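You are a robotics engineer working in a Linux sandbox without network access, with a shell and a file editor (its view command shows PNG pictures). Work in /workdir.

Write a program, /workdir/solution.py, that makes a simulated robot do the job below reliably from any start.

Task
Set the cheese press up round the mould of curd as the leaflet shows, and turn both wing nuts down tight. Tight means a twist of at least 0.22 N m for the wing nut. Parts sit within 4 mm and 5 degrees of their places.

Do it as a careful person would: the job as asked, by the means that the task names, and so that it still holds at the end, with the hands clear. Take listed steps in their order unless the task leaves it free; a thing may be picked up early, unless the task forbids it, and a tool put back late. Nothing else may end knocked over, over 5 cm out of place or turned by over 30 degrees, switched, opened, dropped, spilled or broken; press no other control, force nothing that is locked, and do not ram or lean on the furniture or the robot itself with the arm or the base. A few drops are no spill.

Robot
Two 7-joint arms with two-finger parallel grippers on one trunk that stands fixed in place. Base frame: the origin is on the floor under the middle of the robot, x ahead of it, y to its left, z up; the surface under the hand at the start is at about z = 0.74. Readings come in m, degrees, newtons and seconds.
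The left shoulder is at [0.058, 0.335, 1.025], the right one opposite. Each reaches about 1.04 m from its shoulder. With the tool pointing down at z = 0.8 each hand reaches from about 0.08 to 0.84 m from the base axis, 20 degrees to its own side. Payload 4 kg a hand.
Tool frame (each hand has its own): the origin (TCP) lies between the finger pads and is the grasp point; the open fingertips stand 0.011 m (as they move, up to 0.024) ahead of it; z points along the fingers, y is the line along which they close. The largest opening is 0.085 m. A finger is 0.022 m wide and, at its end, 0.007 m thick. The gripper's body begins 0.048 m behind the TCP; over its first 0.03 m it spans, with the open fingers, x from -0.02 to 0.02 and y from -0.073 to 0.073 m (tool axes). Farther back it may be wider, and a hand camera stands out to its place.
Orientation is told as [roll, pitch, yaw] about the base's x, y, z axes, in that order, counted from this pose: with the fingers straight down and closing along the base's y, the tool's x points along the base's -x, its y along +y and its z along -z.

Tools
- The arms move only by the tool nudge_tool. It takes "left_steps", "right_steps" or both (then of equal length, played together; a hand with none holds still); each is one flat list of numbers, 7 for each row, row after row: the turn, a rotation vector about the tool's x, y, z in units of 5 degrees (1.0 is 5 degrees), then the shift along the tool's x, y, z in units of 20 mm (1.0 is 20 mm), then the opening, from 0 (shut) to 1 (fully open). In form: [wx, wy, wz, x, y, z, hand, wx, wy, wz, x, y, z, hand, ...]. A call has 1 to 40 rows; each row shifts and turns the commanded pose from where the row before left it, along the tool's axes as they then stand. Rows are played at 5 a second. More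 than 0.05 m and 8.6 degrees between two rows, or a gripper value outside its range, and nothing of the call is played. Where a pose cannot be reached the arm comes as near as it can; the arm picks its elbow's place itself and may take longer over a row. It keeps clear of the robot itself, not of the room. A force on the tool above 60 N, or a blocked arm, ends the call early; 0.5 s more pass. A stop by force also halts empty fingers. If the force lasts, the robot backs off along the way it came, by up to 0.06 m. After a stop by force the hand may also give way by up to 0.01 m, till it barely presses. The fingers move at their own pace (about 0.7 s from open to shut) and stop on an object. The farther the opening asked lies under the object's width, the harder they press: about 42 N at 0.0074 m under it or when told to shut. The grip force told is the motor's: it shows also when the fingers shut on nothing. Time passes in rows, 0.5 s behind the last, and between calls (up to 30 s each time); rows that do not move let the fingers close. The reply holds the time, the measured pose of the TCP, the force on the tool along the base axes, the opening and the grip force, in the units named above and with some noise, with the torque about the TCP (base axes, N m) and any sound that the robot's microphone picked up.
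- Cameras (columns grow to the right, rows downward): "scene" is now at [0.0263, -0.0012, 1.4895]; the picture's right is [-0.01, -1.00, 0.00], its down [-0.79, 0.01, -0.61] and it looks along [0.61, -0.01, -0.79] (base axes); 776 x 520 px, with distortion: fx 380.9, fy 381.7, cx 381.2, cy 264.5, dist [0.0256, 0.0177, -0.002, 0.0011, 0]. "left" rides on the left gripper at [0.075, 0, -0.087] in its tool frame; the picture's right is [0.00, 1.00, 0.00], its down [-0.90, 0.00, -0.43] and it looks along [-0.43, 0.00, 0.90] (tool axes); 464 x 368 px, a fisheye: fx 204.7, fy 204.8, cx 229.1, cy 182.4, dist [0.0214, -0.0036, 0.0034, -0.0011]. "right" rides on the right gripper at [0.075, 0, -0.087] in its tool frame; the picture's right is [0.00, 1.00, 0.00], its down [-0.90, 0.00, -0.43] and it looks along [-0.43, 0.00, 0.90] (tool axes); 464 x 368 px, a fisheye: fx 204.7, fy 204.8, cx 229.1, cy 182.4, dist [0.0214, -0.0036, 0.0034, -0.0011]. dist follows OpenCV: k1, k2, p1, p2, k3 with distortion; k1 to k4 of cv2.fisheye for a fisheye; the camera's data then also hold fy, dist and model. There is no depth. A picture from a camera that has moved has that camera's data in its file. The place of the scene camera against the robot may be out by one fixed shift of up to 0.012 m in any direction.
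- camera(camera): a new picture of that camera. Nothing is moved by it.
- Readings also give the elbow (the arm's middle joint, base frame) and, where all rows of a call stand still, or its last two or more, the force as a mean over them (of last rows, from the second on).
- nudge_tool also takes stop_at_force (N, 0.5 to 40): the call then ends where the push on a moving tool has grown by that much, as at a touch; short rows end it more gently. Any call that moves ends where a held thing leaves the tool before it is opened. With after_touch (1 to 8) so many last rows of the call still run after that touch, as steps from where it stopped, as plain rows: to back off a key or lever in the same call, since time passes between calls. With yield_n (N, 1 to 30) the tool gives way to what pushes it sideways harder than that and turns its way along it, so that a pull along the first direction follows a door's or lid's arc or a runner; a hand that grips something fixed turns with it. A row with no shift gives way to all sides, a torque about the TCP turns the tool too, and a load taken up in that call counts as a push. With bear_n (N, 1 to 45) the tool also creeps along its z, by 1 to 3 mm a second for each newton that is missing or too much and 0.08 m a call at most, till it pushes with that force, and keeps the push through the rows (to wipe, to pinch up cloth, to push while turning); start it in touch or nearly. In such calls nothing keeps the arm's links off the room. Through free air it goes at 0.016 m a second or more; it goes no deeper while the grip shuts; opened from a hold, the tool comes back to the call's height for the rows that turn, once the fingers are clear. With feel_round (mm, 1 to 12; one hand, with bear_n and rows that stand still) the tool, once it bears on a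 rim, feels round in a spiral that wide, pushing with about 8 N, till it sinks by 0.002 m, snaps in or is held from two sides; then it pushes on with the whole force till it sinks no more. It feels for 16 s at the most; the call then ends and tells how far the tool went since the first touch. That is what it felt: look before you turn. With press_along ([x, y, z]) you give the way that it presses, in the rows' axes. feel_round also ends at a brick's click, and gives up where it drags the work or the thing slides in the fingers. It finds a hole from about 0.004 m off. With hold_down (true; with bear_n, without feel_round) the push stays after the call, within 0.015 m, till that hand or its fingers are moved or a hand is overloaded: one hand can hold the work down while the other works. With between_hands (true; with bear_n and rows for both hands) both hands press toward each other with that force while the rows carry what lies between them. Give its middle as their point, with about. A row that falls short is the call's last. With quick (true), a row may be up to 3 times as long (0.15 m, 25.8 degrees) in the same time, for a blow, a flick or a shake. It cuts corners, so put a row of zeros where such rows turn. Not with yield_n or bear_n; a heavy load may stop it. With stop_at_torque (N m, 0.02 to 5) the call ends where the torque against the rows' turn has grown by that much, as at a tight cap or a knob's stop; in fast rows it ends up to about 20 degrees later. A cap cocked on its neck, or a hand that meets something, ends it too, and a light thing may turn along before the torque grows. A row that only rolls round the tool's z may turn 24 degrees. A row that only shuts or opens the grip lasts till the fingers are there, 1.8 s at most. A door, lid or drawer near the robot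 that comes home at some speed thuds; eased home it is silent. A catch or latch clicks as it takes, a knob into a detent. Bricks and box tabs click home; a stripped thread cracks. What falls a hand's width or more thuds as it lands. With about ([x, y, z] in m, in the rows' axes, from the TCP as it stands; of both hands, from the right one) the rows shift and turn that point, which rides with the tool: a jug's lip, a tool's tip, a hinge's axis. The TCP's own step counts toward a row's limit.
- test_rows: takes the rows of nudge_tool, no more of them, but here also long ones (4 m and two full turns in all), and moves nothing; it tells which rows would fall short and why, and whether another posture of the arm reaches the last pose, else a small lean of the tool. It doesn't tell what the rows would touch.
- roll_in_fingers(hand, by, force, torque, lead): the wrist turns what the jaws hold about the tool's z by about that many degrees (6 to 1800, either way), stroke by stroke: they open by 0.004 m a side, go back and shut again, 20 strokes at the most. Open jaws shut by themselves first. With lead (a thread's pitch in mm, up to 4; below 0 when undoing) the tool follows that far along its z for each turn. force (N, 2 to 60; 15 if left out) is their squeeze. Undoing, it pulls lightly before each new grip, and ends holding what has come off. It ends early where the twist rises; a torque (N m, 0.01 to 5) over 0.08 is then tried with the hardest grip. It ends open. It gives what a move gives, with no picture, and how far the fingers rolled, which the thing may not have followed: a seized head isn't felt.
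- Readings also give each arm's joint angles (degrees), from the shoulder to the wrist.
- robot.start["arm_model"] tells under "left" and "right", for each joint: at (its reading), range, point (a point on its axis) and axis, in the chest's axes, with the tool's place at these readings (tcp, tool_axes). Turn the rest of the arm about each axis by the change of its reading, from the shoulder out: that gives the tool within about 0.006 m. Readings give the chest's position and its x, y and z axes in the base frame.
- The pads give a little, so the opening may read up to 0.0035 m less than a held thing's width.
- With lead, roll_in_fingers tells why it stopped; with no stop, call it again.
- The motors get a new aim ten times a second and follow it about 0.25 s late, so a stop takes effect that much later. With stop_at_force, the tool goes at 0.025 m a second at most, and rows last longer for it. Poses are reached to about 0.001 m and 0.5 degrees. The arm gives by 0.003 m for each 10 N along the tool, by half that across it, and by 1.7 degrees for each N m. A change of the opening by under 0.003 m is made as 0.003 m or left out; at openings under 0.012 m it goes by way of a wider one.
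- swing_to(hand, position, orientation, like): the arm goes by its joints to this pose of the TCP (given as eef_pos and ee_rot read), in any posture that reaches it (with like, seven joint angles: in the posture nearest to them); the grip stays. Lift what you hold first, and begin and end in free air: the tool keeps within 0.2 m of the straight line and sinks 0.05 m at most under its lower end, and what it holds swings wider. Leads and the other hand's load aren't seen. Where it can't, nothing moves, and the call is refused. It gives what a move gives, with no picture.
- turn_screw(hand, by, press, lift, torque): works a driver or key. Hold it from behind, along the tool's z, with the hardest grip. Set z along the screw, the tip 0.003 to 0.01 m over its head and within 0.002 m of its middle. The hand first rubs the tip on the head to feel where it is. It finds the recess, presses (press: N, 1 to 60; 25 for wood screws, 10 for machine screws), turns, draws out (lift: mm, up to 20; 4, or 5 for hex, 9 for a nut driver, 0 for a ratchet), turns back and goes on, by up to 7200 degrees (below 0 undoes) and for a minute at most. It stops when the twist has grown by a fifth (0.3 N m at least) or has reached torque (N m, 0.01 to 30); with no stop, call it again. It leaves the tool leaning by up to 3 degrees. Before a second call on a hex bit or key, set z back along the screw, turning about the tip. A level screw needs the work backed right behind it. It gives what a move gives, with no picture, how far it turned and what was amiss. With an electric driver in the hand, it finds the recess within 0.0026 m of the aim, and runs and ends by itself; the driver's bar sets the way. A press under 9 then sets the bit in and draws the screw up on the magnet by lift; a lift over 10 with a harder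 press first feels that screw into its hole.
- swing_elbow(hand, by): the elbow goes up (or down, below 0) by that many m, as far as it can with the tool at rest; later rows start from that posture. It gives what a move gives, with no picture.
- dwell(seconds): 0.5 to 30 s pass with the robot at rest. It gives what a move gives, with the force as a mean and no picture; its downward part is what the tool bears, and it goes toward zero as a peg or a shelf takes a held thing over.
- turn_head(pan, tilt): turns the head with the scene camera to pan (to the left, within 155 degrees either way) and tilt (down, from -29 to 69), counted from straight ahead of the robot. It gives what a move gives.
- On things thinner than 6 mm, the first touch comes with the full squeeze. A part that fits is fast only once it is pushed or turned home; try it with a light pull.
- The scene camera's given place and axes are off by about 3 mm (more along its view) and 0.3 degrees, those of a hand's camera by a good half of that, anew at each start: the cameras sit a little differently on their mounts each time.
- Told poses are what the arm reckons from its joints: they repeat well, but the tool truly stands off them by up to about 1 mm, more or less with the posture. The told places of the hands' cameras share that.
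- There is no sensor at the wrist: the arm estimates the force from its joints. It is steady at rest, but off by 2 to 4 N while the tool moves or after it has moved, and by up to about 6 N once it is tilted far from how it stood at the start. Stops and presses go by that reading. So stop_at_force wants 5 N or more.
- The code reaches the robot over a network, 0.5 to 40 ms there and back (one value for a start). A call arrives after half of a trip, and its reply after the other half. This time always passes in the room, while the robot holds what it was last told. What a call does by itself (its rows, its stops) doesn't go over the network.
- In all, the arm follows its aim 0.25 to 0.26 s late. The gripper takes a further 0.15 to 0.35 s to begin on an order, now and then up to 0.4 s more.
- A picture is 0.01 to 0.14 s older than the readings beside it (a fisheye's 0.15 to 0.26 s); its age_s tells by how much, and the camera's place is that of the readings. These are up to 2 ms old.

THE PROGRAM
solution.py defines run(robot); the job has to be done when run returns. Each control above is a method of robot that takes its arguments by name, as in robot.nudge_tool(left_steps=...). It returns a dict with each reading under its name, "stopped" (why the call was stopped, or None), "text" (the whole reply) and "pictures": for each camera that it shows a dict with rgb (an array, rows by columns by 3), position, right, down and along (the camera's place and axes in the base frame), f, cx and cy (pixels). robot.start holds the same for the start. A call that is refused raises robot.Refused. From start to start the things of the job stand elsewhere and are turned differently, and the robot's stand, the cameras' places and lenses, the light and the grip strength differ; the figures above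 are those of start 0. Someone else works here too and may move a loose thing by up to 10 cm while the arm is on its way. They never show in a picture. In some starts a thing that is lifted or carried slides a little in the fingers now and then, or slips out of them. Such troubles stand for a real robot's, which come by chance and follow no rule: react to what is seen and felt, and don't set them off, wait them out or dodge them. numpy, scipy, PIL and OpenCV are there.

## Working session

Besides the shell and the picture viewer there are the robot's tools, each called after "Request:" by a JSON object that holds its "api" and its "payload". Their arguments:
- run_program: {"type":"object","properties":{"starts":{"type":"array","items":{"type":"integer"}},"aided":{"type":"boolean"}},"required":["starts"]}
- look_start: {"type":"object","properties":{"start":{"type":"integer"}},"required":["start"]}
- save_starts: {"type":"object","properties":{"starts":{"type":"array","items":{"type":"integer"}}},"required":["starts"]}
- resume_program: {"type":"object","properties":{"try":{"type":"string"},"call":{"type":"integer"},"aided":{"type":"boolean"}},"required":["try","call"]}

Start 0 reads:
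time_s: 0.0
left_eef_pos: [0.5019, 0.2106, 1.0519]
left_ee_rot: [-0.1, -0.2, 0.0]
left_force: [0.0, 0.0, 0.0]
left_moment: [0.0, 0.0, 0.0]
left_grip_width: 0.0851
left_grip_force: 0.1
left_joint angles: [-19.8, 31.5, -59.8, 78.6, 26.9, 84.7, 141.5]
left_elbow: [0.2587, 0.4112, 1.3871]
right_eef_pos: [0.5, -0.2133, 1.0257]
right_ee_rot: [-0.1, -0.1, 0.1]
right_force: [0.0, 0.0, 0.0]
right_moment: [0.0, 0.0, 0.0]
right_grip_width: 0.0851
right_grip_force: 0.1
right_joint angles: [-19.6, 31.5, -57.3, 82.8, 26.6, 80.1, 141.7]
right_elbow: [0.26, -0.4101, 1.3859]
chest position: [-0.0001, -0.0, 1.0249]
chest axes: [[1.0, 0.0, 0.0], [0.0, 1.0, 0.0], [0.0, 0.0, 1.0]]
head pan, tilt: [-0.8, 52.2]
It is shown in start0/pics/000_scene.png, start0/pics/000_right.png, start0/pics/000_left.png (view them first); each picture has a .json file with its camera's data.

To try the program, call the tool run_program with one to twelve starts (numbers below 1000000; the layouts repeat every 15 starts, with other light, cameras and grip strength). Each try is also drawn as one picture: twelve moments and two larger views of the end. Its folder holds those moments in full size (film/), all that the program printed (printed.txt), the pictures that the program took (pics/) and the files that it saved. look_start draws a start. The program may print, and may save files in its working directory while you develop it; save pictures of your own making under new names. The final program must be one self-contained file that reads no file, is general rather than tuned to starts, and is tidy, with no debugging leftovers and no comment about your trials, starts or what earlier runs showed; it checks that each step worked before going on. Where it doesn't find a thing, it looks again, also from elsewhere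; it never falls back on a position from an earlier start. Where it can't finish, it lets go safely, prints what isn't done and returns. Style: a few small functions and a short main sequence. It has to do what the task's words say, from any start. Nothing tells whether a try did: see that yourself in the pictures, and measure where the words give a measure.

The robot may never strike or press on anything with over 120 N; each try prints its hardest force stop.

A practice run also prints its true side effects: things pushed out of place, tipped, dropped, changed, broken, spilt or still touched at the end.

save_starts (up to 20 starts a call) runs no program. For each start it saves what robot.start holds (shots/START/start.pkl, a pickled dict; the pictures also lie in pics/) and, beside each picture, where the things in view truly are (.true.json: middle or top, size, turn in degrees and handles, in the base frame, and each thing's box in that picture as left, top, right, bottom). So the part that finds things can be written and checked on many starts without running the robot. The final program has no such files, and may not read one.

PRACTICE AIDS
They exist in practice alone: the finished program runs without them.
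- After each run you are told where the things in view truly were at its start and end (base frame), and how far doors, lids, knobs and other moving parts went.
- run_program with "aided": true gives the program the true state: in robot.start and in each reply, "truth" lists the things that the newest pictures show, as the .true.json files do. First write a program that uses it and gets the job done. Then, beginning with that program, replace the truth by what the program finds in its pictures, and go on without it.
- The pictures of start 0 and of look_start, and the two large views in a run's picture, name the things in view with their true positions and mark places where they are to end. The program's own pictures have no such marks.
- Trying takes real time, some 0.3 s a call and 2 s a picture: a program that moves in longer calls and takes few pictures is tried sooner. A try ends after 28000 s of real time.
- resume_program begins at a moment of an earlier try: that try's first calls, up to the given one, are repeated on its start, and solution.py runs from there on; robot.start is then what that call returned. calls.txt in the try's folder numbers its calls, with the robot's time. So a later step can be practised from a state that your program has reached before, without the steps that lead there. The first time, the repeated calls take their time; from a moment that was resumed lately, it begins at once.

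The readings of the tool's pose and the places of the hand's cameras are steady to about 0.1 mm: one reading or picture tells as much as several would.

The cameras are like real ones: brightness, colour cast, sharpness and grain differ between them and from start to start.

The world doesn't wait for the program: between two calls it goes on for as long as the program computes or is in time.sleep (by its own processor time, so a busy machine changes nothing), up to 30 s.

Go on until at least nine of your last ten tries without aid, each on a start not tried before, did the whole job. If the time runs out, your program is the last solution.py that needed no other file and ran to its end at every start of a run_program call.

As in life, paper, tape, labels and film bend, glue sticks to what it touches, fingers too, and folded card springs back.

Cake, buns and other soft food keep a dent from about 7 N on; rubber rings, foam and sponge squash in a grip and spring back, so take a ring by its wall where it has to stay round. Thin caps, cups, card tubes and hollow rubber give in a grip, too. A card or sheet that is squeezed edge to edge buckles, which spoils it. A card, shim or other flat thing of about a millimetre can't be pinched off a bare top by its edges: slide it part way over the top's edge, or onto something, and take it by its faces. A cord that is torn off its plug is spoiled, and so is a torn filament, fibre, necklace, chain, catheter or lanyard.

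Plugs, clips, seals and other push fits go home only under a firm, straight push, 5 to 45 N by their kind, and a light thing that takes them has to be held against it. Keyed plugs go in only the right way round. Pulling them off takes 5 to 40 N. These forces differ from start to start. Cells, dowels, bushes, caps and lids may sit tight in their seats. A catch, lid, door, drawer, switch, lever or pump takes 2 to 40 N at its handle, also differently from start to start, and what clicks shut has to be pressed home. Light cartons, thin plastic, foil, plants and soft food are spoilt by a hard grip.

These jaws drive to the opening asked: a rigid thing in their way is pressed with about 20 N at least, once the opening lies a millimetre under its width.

```bash
cd /workdir; ls -laR . | head -50; cat start0/pics/*.json; nproc; free -g; python3 -c "import cv2, scipy, numpy; print(cv2.__version__, scipy.__version__, numpy.__version__)"
```

```text
.:
total 16
drwxr-xr-x  4 agent agent 4096 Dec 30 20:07 .
drwxr-xr-x 22 root  root  4096 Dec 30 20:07 ..
drwxr-xr-x  2 agent agent 4096 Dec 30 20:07 pics
drwxr-xr-x  3 agent agent 4096 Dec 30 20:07 start0

./pics:
total 8
drwxr-xr-x 2 agent agent 4096 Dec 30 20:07 .
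drwxr-xr-x 4 agent agent 4096 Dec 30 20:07 ..

./start0:
total 12
drwxr-xr-x 3 agent agent 4096 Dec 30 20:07 .
drwxr-xr-x 4 agent agent 4096 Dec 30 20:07 ..
drwxr-xr-x 2 agent agent 4096 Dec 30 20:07 pics

./start0/pics:
total 972
drwxr-xr-x 2 agent agent   4096 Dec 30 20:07 .
drwxr-xr-x 3 agent agent   4096 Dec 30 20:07 ..
-rw-r--r-- 1 agent agent    271 Jan  1  1970 000_left.json
-rw-r--r-- 1 agent agent 285330 Jan  1  1970 000_left.png
-rw-r--r-- 1 agent agent    269 Jan  1  1970 000_right.json
-rw-r--r-- 1 agent agent 231624 Jan  1  1970 000_right.png
-rw-r--r-- 1 agent agent    276 Jan  1  1970 000_scene.json
-rw-r--r-- 1 agent agent 451708 Jan  1  1970 000_scene.png
{"position": [0.4266, 0.2106, 1.1395], "right": [0.0011, 1.0, -0.0021], "down": [0.9016, -0.0, 0.4326], "along": [0.4326, -0.0024, -0.9016], "f": 204.7, "cx": 229.1, "cy": 182.4, "fy": 204.8, "dist": [0.0214, -0.0036, 0.0034, -0.0011], "model": "fisheye", "age_s": 0.212}{"position": [0.4242, -0.214, 1.112], "right": [0.0, 1.0, -0.0008], "down": [0.9026, 0.0004, 0.4306], "along": [0.4306, -0.0008, -0.9026], "f": 204.7, "cx": 229.1, "cy": 182.4, "fy": 204.8, "dist": [0.0214, -0.0036, 0.0034, -0.0011], "model": "fisheye", "age_s": 0.203}{"position": [0.0263, -0.0012, 1.4895], "right": [-0.0148, -0.9999, 0.0], "down": [-0.7904, 0.0117, -0.6125], "along": [0.6124, -0.009, -0.7905], "f": 380.9, "cx": 381.2, "cy": 264.5, "fy": 381.7, "dist": [0.0256, 0.0177, -0.002, 0.0011, 0], "model": "radial", "age_s": 0.044}2
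               total        used        free      shared  buff/cache   available
Mem:               3           0           3           0           0           3
Swap:              0           0           0
4.12.0 1.16.1 2.3.5
```

View /workdir/start0/pics/000_scene.png

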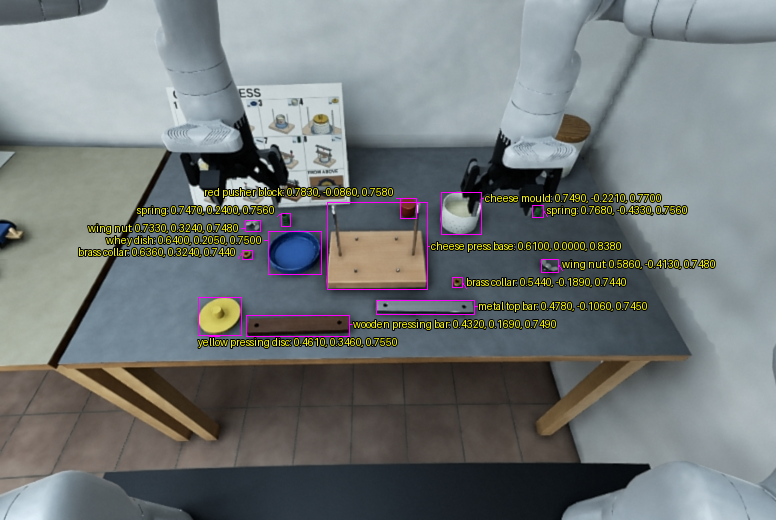

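View /workdir/start0/pics/000_right.png

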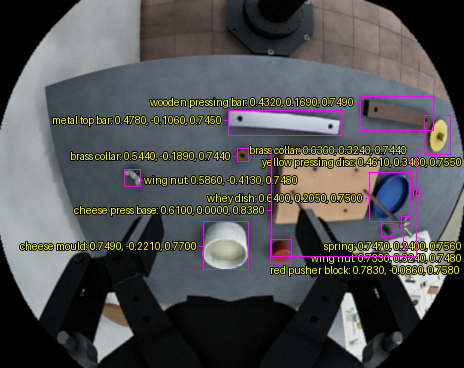

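View /workdir/start0/pics/000_left.png

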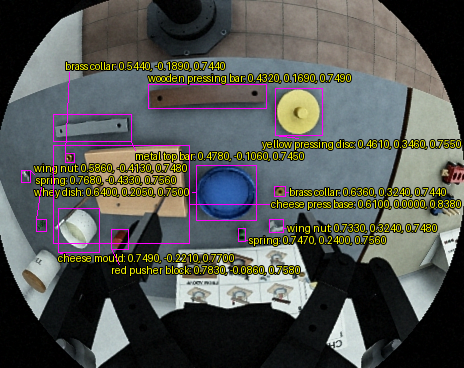

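Request:
{"api": "save_starts", "payload": {"starts": [0,1,2,3,4,5,6,7,8,9,10,11,12,13,14]}}

```text
shots/0: start.pkl, pics/000_scene.true.json, pics/000_right.true.json, pics/000_left.true.json
shots/1: start.pkl, pics/000_scene.true.json, pics/000_right.true.json, pics/000_left.true.json
shots/2: start.pkl, pics/000_scene.true.json, pics/000_right.true.json, pics/000_left.true.json
shots/3: start.pkl, pics/000_scene.true.json, pics/000_right.true.json, pics/000_left.true.json
shots/4: start.pkl, pics/000_scene.true.json, pics/000_right.true.json, pics/000_left.true.json
shots/5: start.pkl, pics/000_scene.true.json, pics/000_right.true.json, pics/000_left.true.json
shots/6: start.pkl, pics/000_scene.true.json, pics/000_right.true.json, pics/000_left.true.json
shots/7: start.pkl, pics/000_scene.true.json, pics/000_right.true.json, pics/000_left.true.json
shots/8: start.pkl, pics/000_scene.true.json, pics/000_right.true.json, pics/000_left.true.json
shots/9: start.pkl, pics/000_scene.true.json, pics/000_right.true.json, pics/000_left.true.json
shots/10: start.pkl, pics/000_scene.true.json, pics/000_right.true.json, pics/000_left.true.json
shots/11: start.pkl, pics/000_scene.true.json, pics/000_right.true.json, pics/000_left.true.json
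shots/12: start.pkl, pics/000_scene.true.json, pics/000_right.true.json, pics/000_left.true.json
shots/13: start.pkl, pics/000_scene.true.json, pics/000_right.true.json, pics/000_left.true.json
shots/14: start.pkl, pics/000_scene.true.json, pics/000_right.true.json, pics/000_left.true.json
```

```bash
cd /workdir; ls shots/0 shots/0/pics; python3 -c "
import json,pickle
d=json.load(open('shots/0/pics/000_scene.true.json'))
print(json.dumps(d)[:6000])
s=pickle.load(open('shots/0/start.pkl','rb'))
for k,v in s.items():
    if k=='pictures':
        for c,p in v.items(): print(c,{a:(b if a!='rgb' else b.shape) for a,b in p.items()})
    else: print(k,repr(v)[:3000])
"
python3 -c "
from PIL import Image
for g in range(3):
    W=Image.new('RGB',(776*2,400*3))
    for i in range(5):
        im=Image.open(f'shots/{g*5+i}/pics/000_scene.png').crop((0,20,776,420))
        W.paste(im,((i%2)*776,(i//2)*400))
    W.save(f'pics/m{g}.png')
"
```

```text
shots/0:
pics
start.pkl

shots/0/pics:
000_left.json
000_left.png
000_left.true.json
000_right.json
000_right.png
000_right.true.json
000_scene.json
000_scene.png
000_scene.true.json
{"time_s": 0.0, "things": [{"name": "whey dish", "centre": [0.64, 0.205, 0.75], "size": [0.129, 0.129, 0.02], "yaw": 88.0, "tilt": 0, "foot_top_z": [0.74, 0.76], "box": [268, 231, 321, 274]}, {"name": "cheese mould", "centre": [0.749, -0.221, 0.77], "size": [0.097, 0.097, 0.06], "yaw": -160.0, "tilt": 0, "foot_top_z": [0.74, 0.8], "box": [441, 192, 481, 234]}, {"name": "yellow pressing disc", "centre": [0.461, 0.346, 0.755], "size": [0.088, 0.088, 0.031], "yaw": -84.0, "tilt": 0, "foot_top_z": [0.74, 0.771], "box": [198, 297, 241, 335]}, {"name": "red pusher block", "centre": [0.783, -0.086, 0.758], "size": [0.042, 0.042, 0.036], "yaw": 134.0, "tilt": 0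, "foot_top_z": [0.74, 0.776], "box": [400, 198, 416, 218]}, {"name": "wooden pressing bar", "centre": [0.432, 0.169, 0.749], "size": [0.216, 0.034, 0.018], "yaw": -89.0, "tilt": 0, "foot_top_z": [0.74, 0.758], "box": [246, 315, 349, 336]}, {"name": "metal top bar", "centre": [0.478, -0.106, 0.745], "size": [0.216, 0.028, 0.01], "yaw": -92.0, "tilt": 0, "foot_top_z": [0.74, 0.75], "box": [376, 300, 474, 314]}, {"name": "spring", "centre": [0.747, 0.24, 0.756], "size": [0.019, 0.018, 0.032], "yaw": 60.0, "tilt": 0, "foot_top_z": [0.74, 0.772], "box": [281, 213, 290, 226]}, {"name": "brass collar", "centre": [0.636, 0.324, 0.744], "size": [0.022, 0.021, 0.009], "yaw": -44.0, "tilt": 0, "foot_top_z": [0.74, 0.749], "box": [242, 250, 252, 259]}, {"name": "spring", "centre": [0.768, -0.433, 0.756], "size": [0.019, 0.018, 0.032], "yaw": 33.0, "tilt": 0, "foot_top_z": [0.74, 0.772], "box": [532, 205, 543, 217]}, {"name": "brass collar", "centre": [0.544, -0.189, 0.744], "size": [0.022, 0.021, 0.009], "yaw": -26.0, "tilt": 0, "foot_top_z": [0.74, 0.749], "box": [452, 277, 462, 287]}, {"name": "wing nut", "centre": [0.733, 0.324, 0.748], "size": [0.042, 0.017, 0.022], "yaw": -125.0, "tilt": 90, "foot_top_z": [0.74, 0.757], "box": [245, 220, 260, 231]}, {"name": "wing nut", "centre": [0.586, -0.413, 0.748], "size": [0.042, 0.017, 0.022], "yaw": 43.0, "tilt": 90, "foot_top_z": [0.74, 0.757], "box": [541, 259, 558, 272]}, {"name": "cheese press base", "centre": [0.61, 0.0, 0.838], "size": [0.23, 0.16, 0.196], "yaw": -90.0, "tilt": 0, "foot_top_z": [0.74, 0.936], "box": [327, 202, 427, 289]}]}
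stopped None
text 'time_s: 0.0\nleft_eef_pos: [0.5019, 0.2106, 1.0519]\nleft_ee_rot: [-0.1, -0.2, 0.0]\nleft_force: [0.0, 0.0, 0.0]\nleft_moment: [0.0, 0.0, 0.0]\nleft_grip_width: 0.0851\nleft_grip_force: 0.1\nleft_joint angles: [-19.8, 31.5, -59.8, 78.6, 26.9, 84.7, 141.5]\nleft_elbow: [0.2587, 0.4112, 1.3871]\nright_eef_pos: [0.5, -0.2133, 1.0257]\nright_ee_rot: [-0.1, -0.1, 0.1]\nright_force: [0.0, 0.0, 0.0]\nright_moment: [0.0, 0.0, 0.0]\nright_grip_width: 0.0851\nright_grip_force: 0.1\nright_joint angles: [-19.6, 31.5, -57.3, 82.8, 26.6, 80.1, 141.7]\nright_elbow: [0.26, -0.4101, 1.3859]\nchest position: [-0.0001, -0.0, 1.0249]\nchest axes: [[1.0, 0.0, 0.0], [0.0, 1.0, 0.0], [0.0, 0.0, 1.0]]\nhead pan, tilt: [-0.8, 52.2]'
time_s 0.0
left_eef_pos [0.5019, 0.2106, 1.0519]
left_ee_rot [-0.1, -0.2, 0.0]
left_force [0.0, 0.0, 0.0]
left_moment [0.0, 0.0, 0.0]
left_grip_width 0.0851
left_grip_force 0.1
left_joint angles [-19.8, 31.5, -59.8, 78.6, 26.9, 84.7, 141.5]
left_elbow [0.2587, 0.4112, 1.3871]
right_eef_pos [0.5, -0.2133, 1.0257]
right_ee_rot [-0.1, -0.1, 0.1]
right_force [0.0, 0.0, 0.0]
right_moment [0.0, 0.0, 0.0]
right_grip_width 0.0851
right_grip_force 0.1
right_joint angles [-19.6, 31.5, -57.3, 82.8, 26.6, 80.1, 141.7]
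right_elbow [0.26, -0.4101, 1.3859]
chest position [-0.0001, -0.0, 1.0249]
chest axes [[1.0, 0.0, 0.0], [0.0, 1.0, 0.0], [0.0, 0.0, 1.0]]
head pan, tilt [-0.8, 52.2]
scene {'position': array([ 2.6300e-02, -1.2000e-03,  1.4895e+00]), 'right': array([-0.0148, -0.9999,  0.    ]), 'down': array([-0.7904,  0.0117, -0.6125]), 'along': array([ 0.6124, -0.009 , -0.7905]), 'f': 380.9, 'cx': 381.2, 'cy': 264.5, 'fy': 381.7, 'dist': array([ 0.0256,  0.0177, -0.002 ,  0.0011,  0.    ]), 'model': 'radial', 'age_s': 0.044, 'rgb': (520, 776, 3)}
right {'position': array([ 0.4242, -0.214 ,  1.112 ]), 'right': array([ 0.e+00,  1.e+00, -8.e-04]), 'down': array([9.026e-01, 4.000e-04, 4.306e-01]), 'along': array([ 4.306e-01, -8.000e-04, -9.026e-01]), 'f': 204.7, 'cx': 229.1, 'cy': 182.4, 'fy': 204.8, 'dist': array([ 0.0214, -0.0036,  0.0034, -0.0011]), 'model': 'fisheye', 'age_s': 0.203, 'rgb': (368, 464, 3)}
left {'position': array([0.4266, 0.2106, 1.1395]), 'right': array([ 0.0011,  1.    , -0.0021]), 'down': array([ 0.9016, -0.    ,  0.4326]), 'along': array([ 0.4326, -0.0024, -0.9016]), 'f': 204.7, 'cx': 229.1, 'cy': 182.4, 'fy': 204.8, 'dist': array([ 0.0214, -0.0036,  0.0034, -0.0011]), 'model': 'fisheye', 'age_s': 0.212, 'rgb': (368, 464, 3)}
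arm_model {'left': {'at': [-19.82, 31.46, -59.8, 78.6, 26.93, 84.68, 141.54], 'range': [[-175.0, 175.0], [-126.0, 126.0], [-175.0, 175.0], [2.0, 145.0], [-175.0, 175.0], [-117.0, 117.0], [-175.0, 175.0]], 'point': [[0.06, 0.33, -0.1284], [0.0582, 0.3351, 0.0], [0.1593, 0.3783, 0.1795], [0.2592, 0.4109, 0.3618], [0.4185, 0.2772, 0.3462], [0.501, 0.2114, 0.3368], [0.5014, 0.2109, 0.1693]], 'axis': [[0.0, 0.0, -1.0], [-0.3391, 0.9408, 0.0], [0.4909, 0.1769, 0.853], [0.5231, 0.7232, -0.451], [0.78, -0.6195, -0.0887], [0.622, 0.783, 0.0001], [0.0032, -0.0024, -1.0]], 'slides': [False, False, False, False, False, False, False], 'tcp': [0.5019, 0.2105, 0.0273], 'tool_axes': [[-1.0, 0.0001, -0.0032], [0.0001, 1.0, -0.0024], [0.0032, -0.0024, -1.0]]}, 'right': {'at': [-19.62, 31.5, -57.31, 82.76, 26.6, 80.07, 141.71], 'range': [[-175.0, 175.0], [-126.0, 126.0], [-175.0, 175.0], [2.0, 145.0], [-175.0, 175.0], [-117.0, 117.0], [-175.0, 175.0]], 'point': [[0.06, -0.33, -0.1284], [0.0582, -0.3351, 0.0], [0.1596, -0.378, 0.1794], [0.26, -0.4101, 0.3616], [0.4179, -0.278, 0.3284], [0.4996, -0.2131, 0.3102], [0.4997, -0.2132, 0.1427]], 'axis': [[0.0, 0.0, 1.0], [0.3357, 0.942, 0.0], [-0.4921, 0.1754, -0.8527], [-0.4946, 0.7497, 0.4397], [-0.7727, -0.6109, 0.1725], [-0.6204, 0.7843, -0.0016], [-0.001, 0.0012, 1.0]], 'slides': [False, False, False, False, False, False, False], 'tcp': [0.4998, -0.2134, 0.0007], 'tool_axes': [[-1.0, -0.001, -0.001], [-0.001, 1.0, -0.0012], [0.001, -0.0012, -1.0]]}}
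```

View /workdir/pics/m0.png

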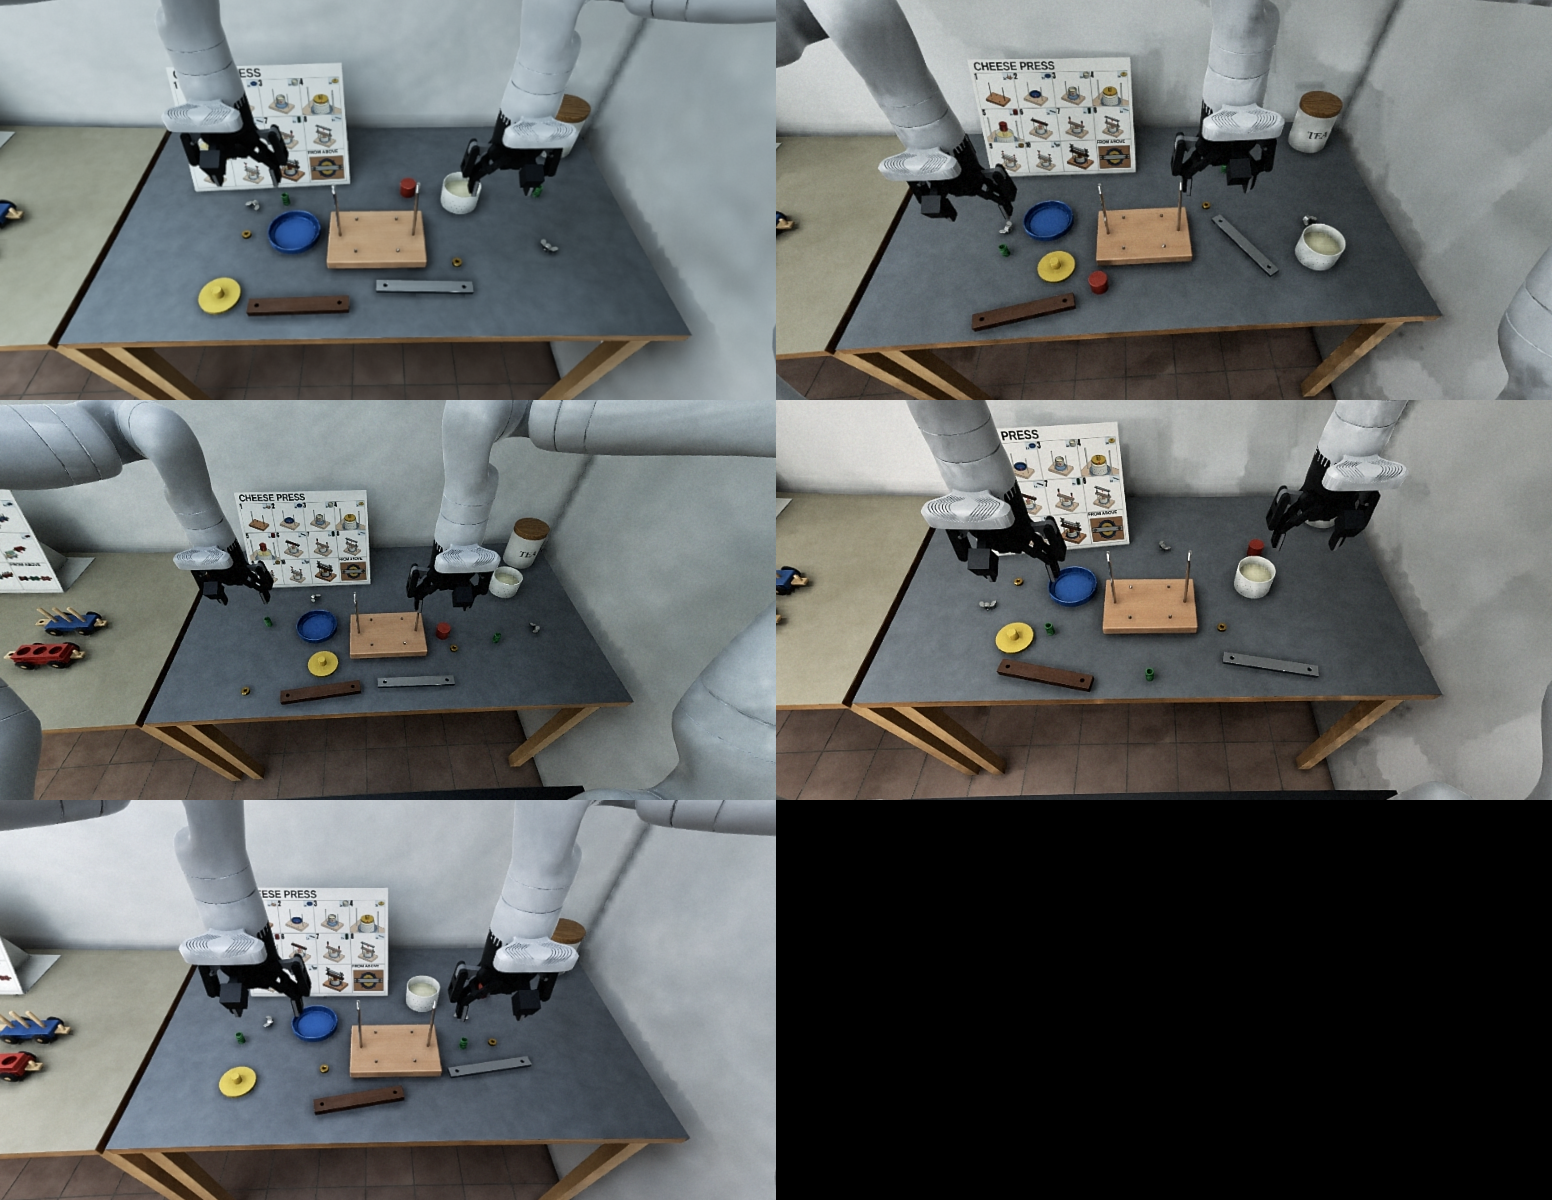

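View /workdir/pics/m1.png

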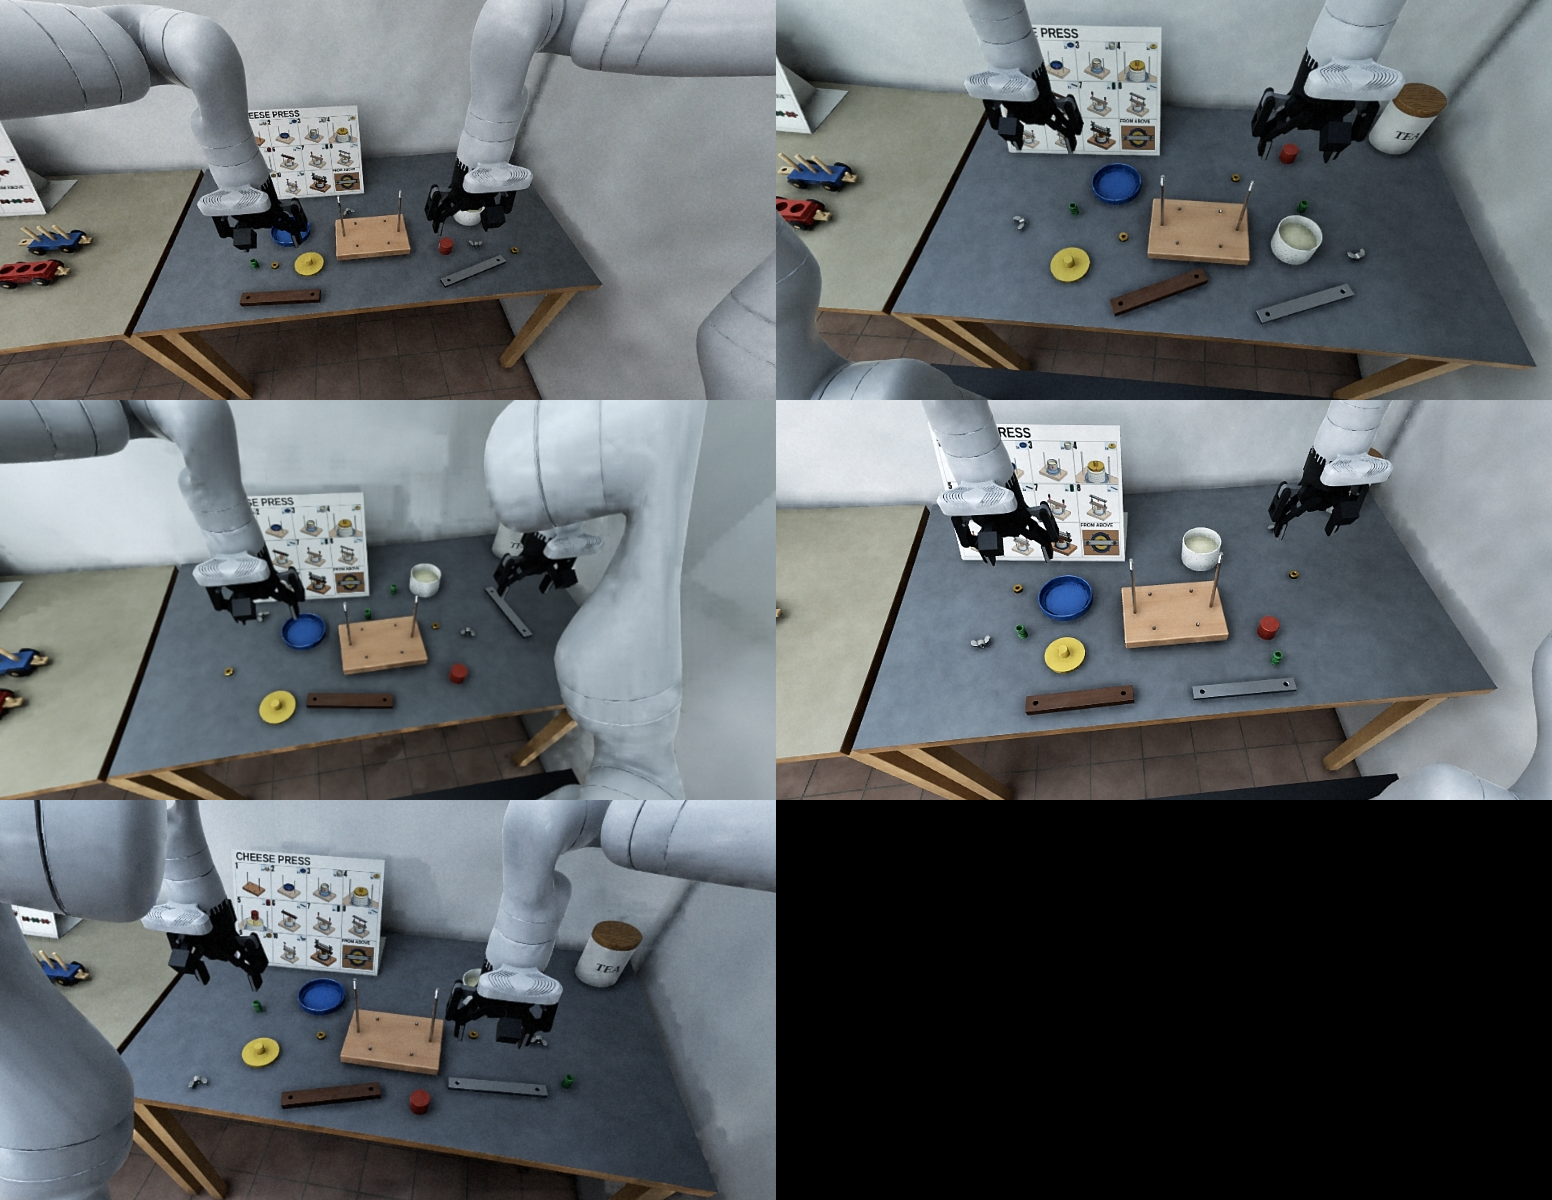

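View /workdir/pics/m2.png

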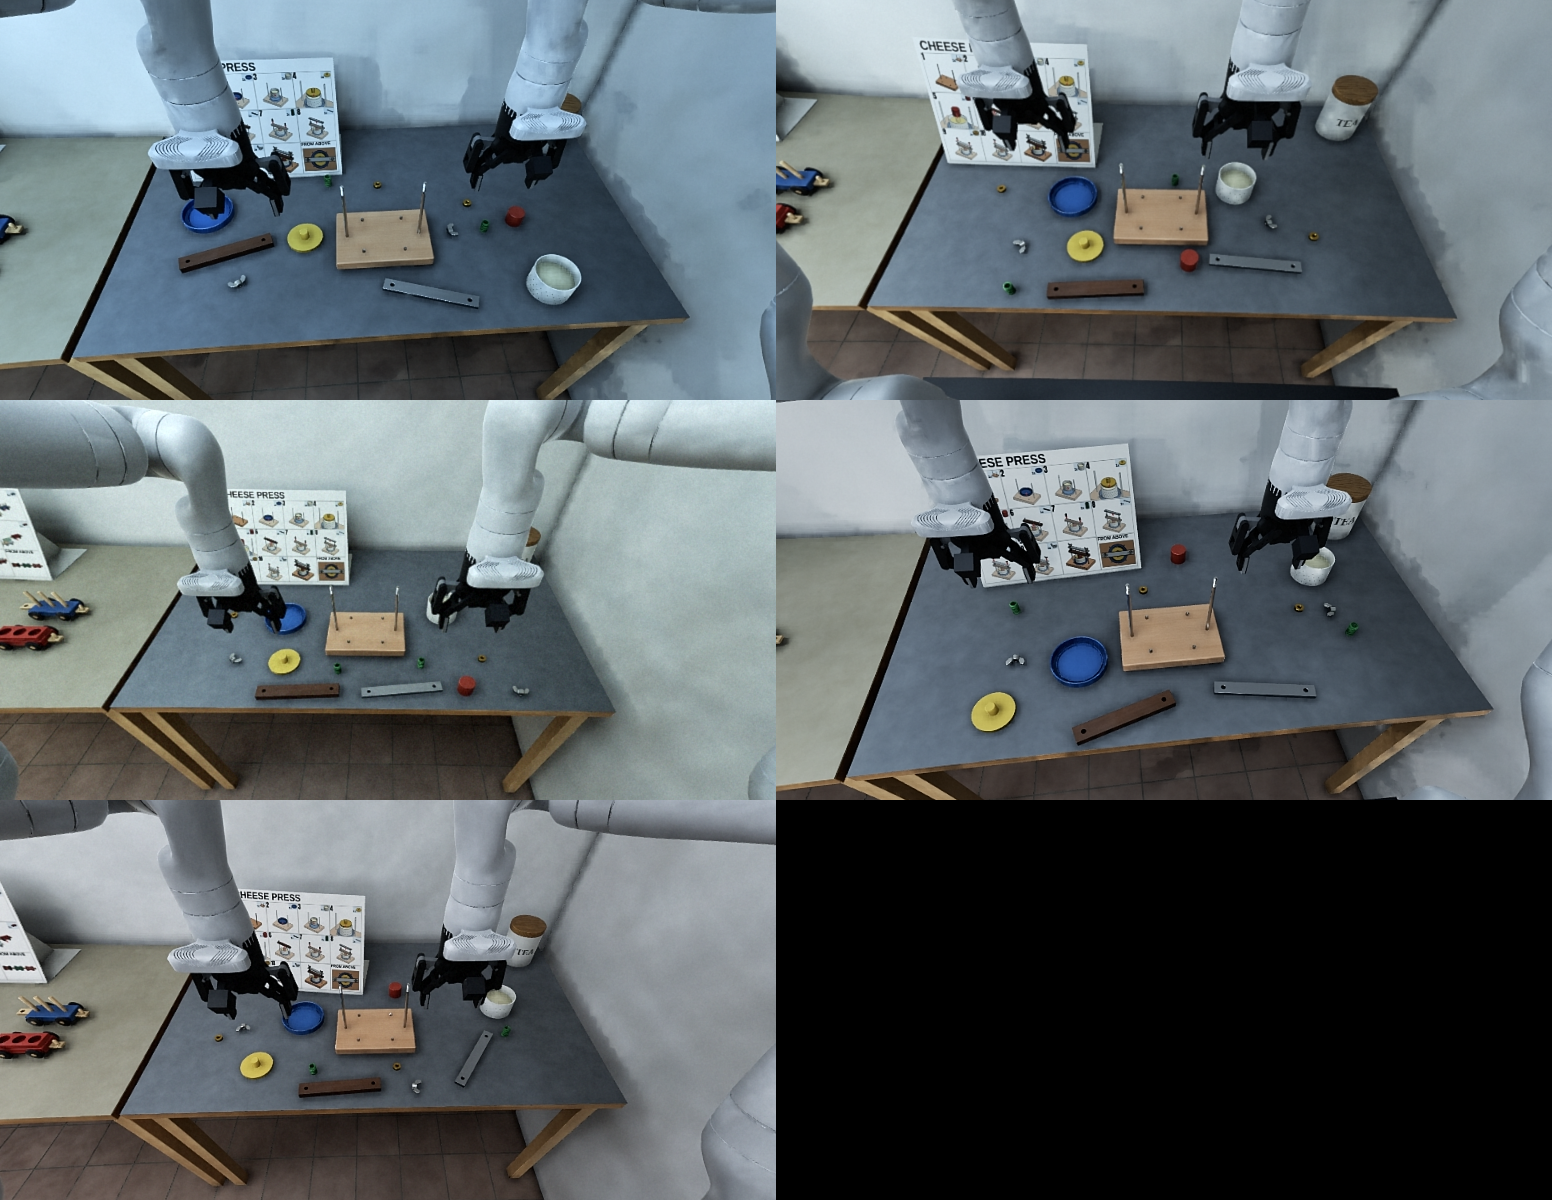

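```bash
cd /workdir; python3 -c "
import json,pickle
for s in range(15):
    T={}
    for c in ['scene','left','right']:
        for t in json.load(open(f'shots/{s}/pics/000_{c}.true.json'))['things']:
            T[(t['name'],tuple(t['centre']))]=t
    st=pickle.load(open(f'shots/{s}/start.pkl','rb'))
    print('==',s,st['left_eef_pos'],st['left_ee_rot'],st['right_eef_pos'],st['right_ee_rot'],st['chest position'],st['head pan, tilt'],st['pictures']['scene']['f'],st['pictures']['left']['f'],st['pictures']['right']['f'],st['pictures']['left']['rgb'].shape,st['pictures']['scene']['rgb'].shape)
    print('; '.join(f\"{k[0].split()[-1]} {t['centre'][0]:.3f},{t['centre'][1]:.3f} y{t['yaw']:.0f}\"+(f\" t{t['tilt']}\" if t['tilt'] else '') for k,t in sorted(T.items())), [t['foot_top_z'] for k,t in T.items() if 'base' in k[0]])
"
```

```text
== 0 [0.5019, 0.2106, 1.0519] [-0.1, -0.2, 0.0] [0.5, -0.2133, 1.0257] [-0.1, -0.1, 0.1] [-0.0001, -0.0, 1.0249] [-0.8, 52.2] 380.9 204.7 204.7 (368, 464, 3) (520, 776, 3)
collar 0.544,-0.189 y-26; collar 0.636,0.324 y-44; mould 0.749,-0.221 y-160; base 0.610,0.000 y-90; bar 0.478,-0.106 y-92; block 0.783,-0.086 y134; spring 0.747,0.240 y60; spring 0.768,-0.433 y33; dish 0.640,0.205 y88; nut 0.586,-0.413 y43 t90; nut 0.733,0.324 y-125 t90; bar 0.432,0.169 y-89; disc 0.461,0.346 y-84 [[0.74, 0.936]]
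== 1 [0.4679, 0.277, 1.0151] [0.1, 0.0, 0.0] [0.4434, -0.1209, 1.0775] [0.0, 0.0, 0.0] [0.0001, -0.0001, 1.0248] [-3.3, 52.8] 365.7 204.7 204.7 (368, 464, 3) (520, 776, 3)
collar 0.713,-0.176 y-139; collar 0.729,0.368 y63; mould 0.536,-0.422 y97; base 0.610,0.000 y-90; bar 0.576,-0.250 y31; block 0.475,0.107 y143; spring 0.583,0.342 y96; spring 0.852,-0.248 y172; dish 0.681,0.247 y-96; nut 0.640,-0.435 y-61 t90; nut 0.662,0.353 y155 t90; bar 0.417,0.268 y101; disc 0.534,0.212 y-87 [[0.74, 0.936]]
== 2 [0.5292, 0.2808, 1.0035] [0.0, 0.0, -0.1] [0.4362, -0.1451, 1.0574] [0.0, 0.0, 0.0] [-0.0, -0.0, 1.0247] [-2.9, 53.3] 296.5 204.7 204.7 (368, 464, 3) (520, 776, 3)
collar 0.437,0.352 y36; collar 0.554,-0.251 y175; mould 0.812,-0.476 y-138; base 0.610,-0.050 y-90; bar 0.444,-0.121 y-90; block 0.614,-0.226 y-48; spring 0.580,-0.386 y158; spring 0.681,0.332 y10; dish 0.661,0.174 y79; nut 0.618,-0.520 y176 t90; nut 0.792,0.191 y-33 t90; bar 0.421,0.143 y-84; disc 0.516,0.145 y-86 [[0.74, 0.936]]
== 3 [0.4174, 0.1935, 1.0702] [0.0, 0.0, 0.0] [0.4794, -0.2569, 1.0717] [0.0, -0.1, -0.2] [-0.0, 0.0002, 1.0248] [-1.5, 56.8] 361.7 204.7 204.7 (368, 464, 3) (520, 776, 3)
collar 0.547,-0.179 y79; collar 0.705,0.354 y-4; mould 0.691,-0.277 y119; base 0.610,0.000 y-90; bar 0.438,-0.277 y79; block 0.811,-0.303 y-19; spring 0.410,0.002 y118; spring 0.540,0.245 y-116; dish 0.684,0.205 y-100; nut 0.623,0.416 y96 t90; nut 0.838,-0.042 y41 t90; bar 0.416,0.238 y-103; disc 0.521,0.328 y79 [[0.74, 0.936]]
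== 4 [0.4267, 0.1697, 1.0931] [0.0, 0.1, 0.1] [0.4208, -0.1858, 1.0826] [0.0, 0.0, 0.0] [0.0001, -0.0002, 1.025] [-1.4, 50.2] 349.9 204.7 204.7 (368, 464, 3) (520, 776, 3)
collar 0.560,0.134 y118; collar 0.640,-0.321 y34; mould 0.813,-0.143 y-16; base 0.610,-0.050 y-90; bar 0.557,-0.294 y99; block 0.839,-0.329 y8; spring 0.629,-0.237 y-133; spring 0.660,0.368 y19; dish 0.717,0.172 y-134; nut 0.728,0.306 y178 t90; nut 0.740,-0.251 y-105 t90; bar 0.464,0.041 y-81; disc 0.524,0.345 y-173 [[0.74, 0.936]]
== 5 [0.4333, 0.1549, 1.0613] [0.0, 0.0, 0.0] [0.4122, -0.2036, 1.083] [0.0, 0.0, -0.1] [0.0002, -0.0002, 1.0247] [-6.2, 48.7] 306.1 204.7 204.7 (368, 464, 3) (520, 776, 3)
collar 0.606,-0.492 y-48; collar 0.634,0.254 y64; mould 0.780,-0.393 y16; bar 0.544,-0.342 y108; block 0.638,-0.278 y158; spring 0.639,0.311 y-144; spring 0.761,-0.300 y29; dish 0.773,0.215 y-82; nut 0.645,-0.379 y79 t90; nut 0.845,0.020 y-70 t90; bar 0.514,0.222 y87; disc 0.627,0.149 y-81 []
== 6 [0.4855, 0.2442, 1.0241] [-0.2, 0.2, 0.1] [0.43, -0.1623, 1.0892] [0.0, 0.0, -0.1] [0.0, -0.0, 1.0249] [4.7, 58.0] 361.8 204.7 204.7 (368, 464, 3) (520, 776, 3)
collar 0.484,0.128 y-63; collar 0.694,-0.145 y-152; mould 0.492,-0.270 y-47; base 0.510,-0.050 y-90; leaflet 0.847,0.279 y-87; bar 0.348,-0.281 y-68; block 0.781,-0.289 y132; spring 0.549,0.259 y-52; spring 0.602,-0.304 y1; dish 0.645,0.166 y-179; nut 0.477,-0.412 y110 t90; nut 0.504,0.384 y-146 t90; bar 0.348,0.031 y116; disc 0.399,0.238 y-40 [[0.74, 0.936]]
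== 7 [0.4416, 0.1277, 1.0467] [0.0, 0.0, 0.0] [0.4702, -0.3902, 1.0032] [0.1, 0.0, 0.1] [-0.0, 0.0001, 1.0249] [-9.0, 53.4] 313.7 204.7 204.7 (368, 464, 3) (520, 776, 3)
collar 0.540,0.320 y66; collar 0.609,-0.274 y78; mould 0.784,-0.281 y103; base 0.560,-0.100 y-90; bar 0.632,-0.509 y-169; block 0.428,-0.285 y73; spring 0.679,-0.077 y94; spring 0.773,-0.175 y-14; dish 0.647,0.118 y155; nut 0.568,-0.360 y-107 t90; nut 0.729,0.242 y-39 t90; bar 0.399,0.007 y-100; disc 0.413,0.187 y-5 [[0.74, 0.936]]
== 8 [0.5149, 0.174, 1.0063] [0.0, 0.0, 0.0] [0.5361, -0.325, 0.9987] [0.0, -0.1, 0.0] [0.0001, 0.0001, 1.0247] [-6.1, 57.0] 381.7 204.7 204.7 (368, 464, 3) (520, 776, 3)
collar 0.658,-0.421 y-70; collar 0.681,0.269 y23; mould 0.746,-0.195 y-2; base 0.560,-0.100 y-90; leaflet 0.869,0.201 y-96; bar 0.357,-0.224 y90; block 0.495,-0.309 y8; spring 0.417,-0.308 y-98; spring 0.542,0.245 y175; dish 0.637,0.150 y-1; nut 0.527,0.335 y108 t90; nut 0.824,-0.419 y-138 t90; bar 0.364,0.114 y-89; disc 0.477,0.149 y-40 [[0.74, 0.936]]
== 9 [0.4947, 0.3628, 1.0443] [0.0, 0.0, 0.0] [0.4533, -0.0764, 1.0321] [0.0, 0.1, -0.1] [0.0001, 0.0, 1.0249] [10.1, 49.4] 396.2 204.7 204.7 (368, 464, 3) (520, 776, 3)
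collar 0.654,0.283 y-66; collar 0.722,-0.093 y78; mould 0.869,-0.100 y-138; base 0.660,0.100 y-90; bar 0.571,-0.148 y-86; block 0.494,0.018 y60; spring 0.606,-0.301 y127; spring 0.715,0.472 y-118; dish 0.789,0.318 y-157; nut 0.467,0.518 y-59 t90; nut 0.726,-0.250 y-99 t90; bar 0.484,0.211 y107; disc 0.575,0.411 y14 [[0.74, 0.936]]
== 10 [0.4266, 0.1722, 1.0721] [0.0, 0.0, 0.0] [0.4868, -0.2426, 1.0449] [0.0, -0.2, -0.1] [0.0002, -0.0001, 1.0248] [-4.1, 52.1] 374.7 204.7 204.7 (368, 464, 3) (520, 776, 3)
collar 0.724,-0.288 y120; collar 0.812,-0.049 y104; mould 0.455,-0.418 y-152; base 0.610,-0.050 y-90; bar 0.452,-0.146 y-107; block 0.656,-0.396 y-98; spring 0.631,-0.311 y-119; spring 0.826,0.090 y-166; dish 0.730,0.401 y-92; nut 0.508,0.291 y123 t90; nut 0.631,-0.227 y10 t90; bar 0.596,0.328 y-72; disc 0.632,0.145 y-86 [[0.74, 0.936]]
== 11 [0.4962, 0.2223, 1.0439] [0.1, 0.0, 0.0] [0.4445, -0.117, 1.0836] [0.0, 0.0, 0.0] [0.0001, -0.0001, 1.0246] [1.3, 57.4] 349.4 204.7 204.7 (368, 464, 3) (520, 776, 3)
collar 0.513,-0.381 y-62; collar 0.650,0.436 y-138; mould 0.663,-0.197 y-76; base 0.560,0.000 y-90; leaflet 0.837,0.400 y-90; bar 0.432,-0.225 y85; block 0.429,-0.068 y-133; spring 0.350,0.337 y87; spring 0.685,-0.037 y79; dish 0.625,0.237 y-95; nut 0.468,0.342 y-139 t90; nut 0.553,-0.279 y18 t90; bar 0.355,0.145 y-86; disc 0.471,0.185 y-103 [[0.74, 0.936]]
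== 12 [0.4786, 0.2563, 1.0189] [0.0, 0.0, 0.0] [0.4333, -0.1531, 1.0763] [0.0, 0.0, 0.0] [0.0, -0.0001, 1.0248] [0.5, 49.0] 325.0 204.7 204.7 (368, 464, 3) (520, 776, 3)
collar 0.624,-0.286 y-12; collar 0.794,0.481 y-180; mould 0.812,-0.190 y-80; base 0.710,0.050 y-90; bar 0.515,-0.052 y-84; block 0.521,-0.222 y33; spring 0.576,0.124 y47; spring 0.598,-0.108 y139; dish 0.777,0.310 y-61; nut 0.513,-0.366 y77 t90; nut 0.612,0.423 y55 t90; bar 0.504,0.222 y-87; disc 0.606,0.280 y-84 [[0.74, 0.936]]
== 13 [0.507, 0.1951, 1.0258] [0.0, 0.1, 0.1] [0.4815, -0.2518, 1.0362] [0.0, 0.0, 0.0] [-0.0002, 0.0, 1.0249] [-6.5, 54.1] 382.3 204.7 204.7 (368, 464, 3) (520, 776, 3)
collar 0.620,-0.437 y96; collar 0.726,-0.052 y-59; mould 0.742,-0.503 y121; base 0.560,-0.100 y-90; leaflet 0.892,0.162 y-86; bar 0.401,-0.286 y-99; block 0.838,-0.160 y-119; spring 0.533,-0.531 y119; spring 0.690,0.271 y-66; dish 0.516,0.112 y-18; nut 0.535,0.256 y-95 t90; nut 0.603,-0.508 y172 t90; bar 0.369,0.017 y-72; disc 0.411,0.287 y-74 [[0.74, 0.936]]
== 14 [0.4149, 0.1973, 1.0899] [0.0, 0.1, 0.0] [0.4387, -0.1385, 1.0845] [0.0, 0.0, -0.1] [-0.0001, 0.0002, 1.0249] [-1.4, 51.4] 318.0 204.7 204.7 (368, 464, 3) (520, 776, 3)
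collar 0.534,-0.059 y113; collar 0.651,0.469 y28; mould 0.761,-0.391 y120; base 0.660,0.000 y-90; bar 0.561,-0.284 y146; block 0.836,-0.069 y-164; spring 0.524,0.173 y91; spring 0.646,-0.392 y58; dish 0.724,0.225 y-104; nut 0.467,-0.107 y-13 t90; nut 0.687,0.404 y-82 t90; bar 0.468,0.096 y-86; disc 0.547,0.333 y21 [[0.74, 0.936]]
```

Request:
{"api": "look_start", "payload": {"start": 1}}

```text
time_s: 0.0
left_eef_pos: [0.4679, 0.277, 1.0151]
left_ee_rot: [0.1, 0.0, 0.0]
left_force: [0.0, 0.0, 0.0]
left_moment: [0.0, 0.0, 0.0]
left_grip_width: 0.0851
left_grip_force: 0.1
left_joint angles: [136.3, -48.8, 82.2, 95.3, 48.3, 92.4, 124.5]
left_elbow: [0.2928, 0.5381, 1.307]
right_eef_pos: [0.4434, -0.1209, 1.0775]
right_ee_rot: [0.0, 0.0, 0.0]
right_force: [0.0, 0.0, 0.0]
right_moment: [0.0, 0.0, 0.0]
right_grip_width: 0.0851
right_grip_force: 0.1
right_joint angles: [7.2, 20.1, -31.3, 79.1, 10.3, 83.6, 142.0]
right_elbow: [0.2012, -0.3191, 1.421]
chest position: [0.0001, -0.0001, 1.0248]
chest axes: [[1.0, -0.0002, 0.0], [0.0002, 1.0, 0.0], [0.0, 0.0, 1.0]]
head pan, tilt: [-3.3, 52.8]
pictures: runs/002_start1/pics/000_scene.png, runs/002_start1/pics/000_right.png, runs/002_start1/pics/000_left.png
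```

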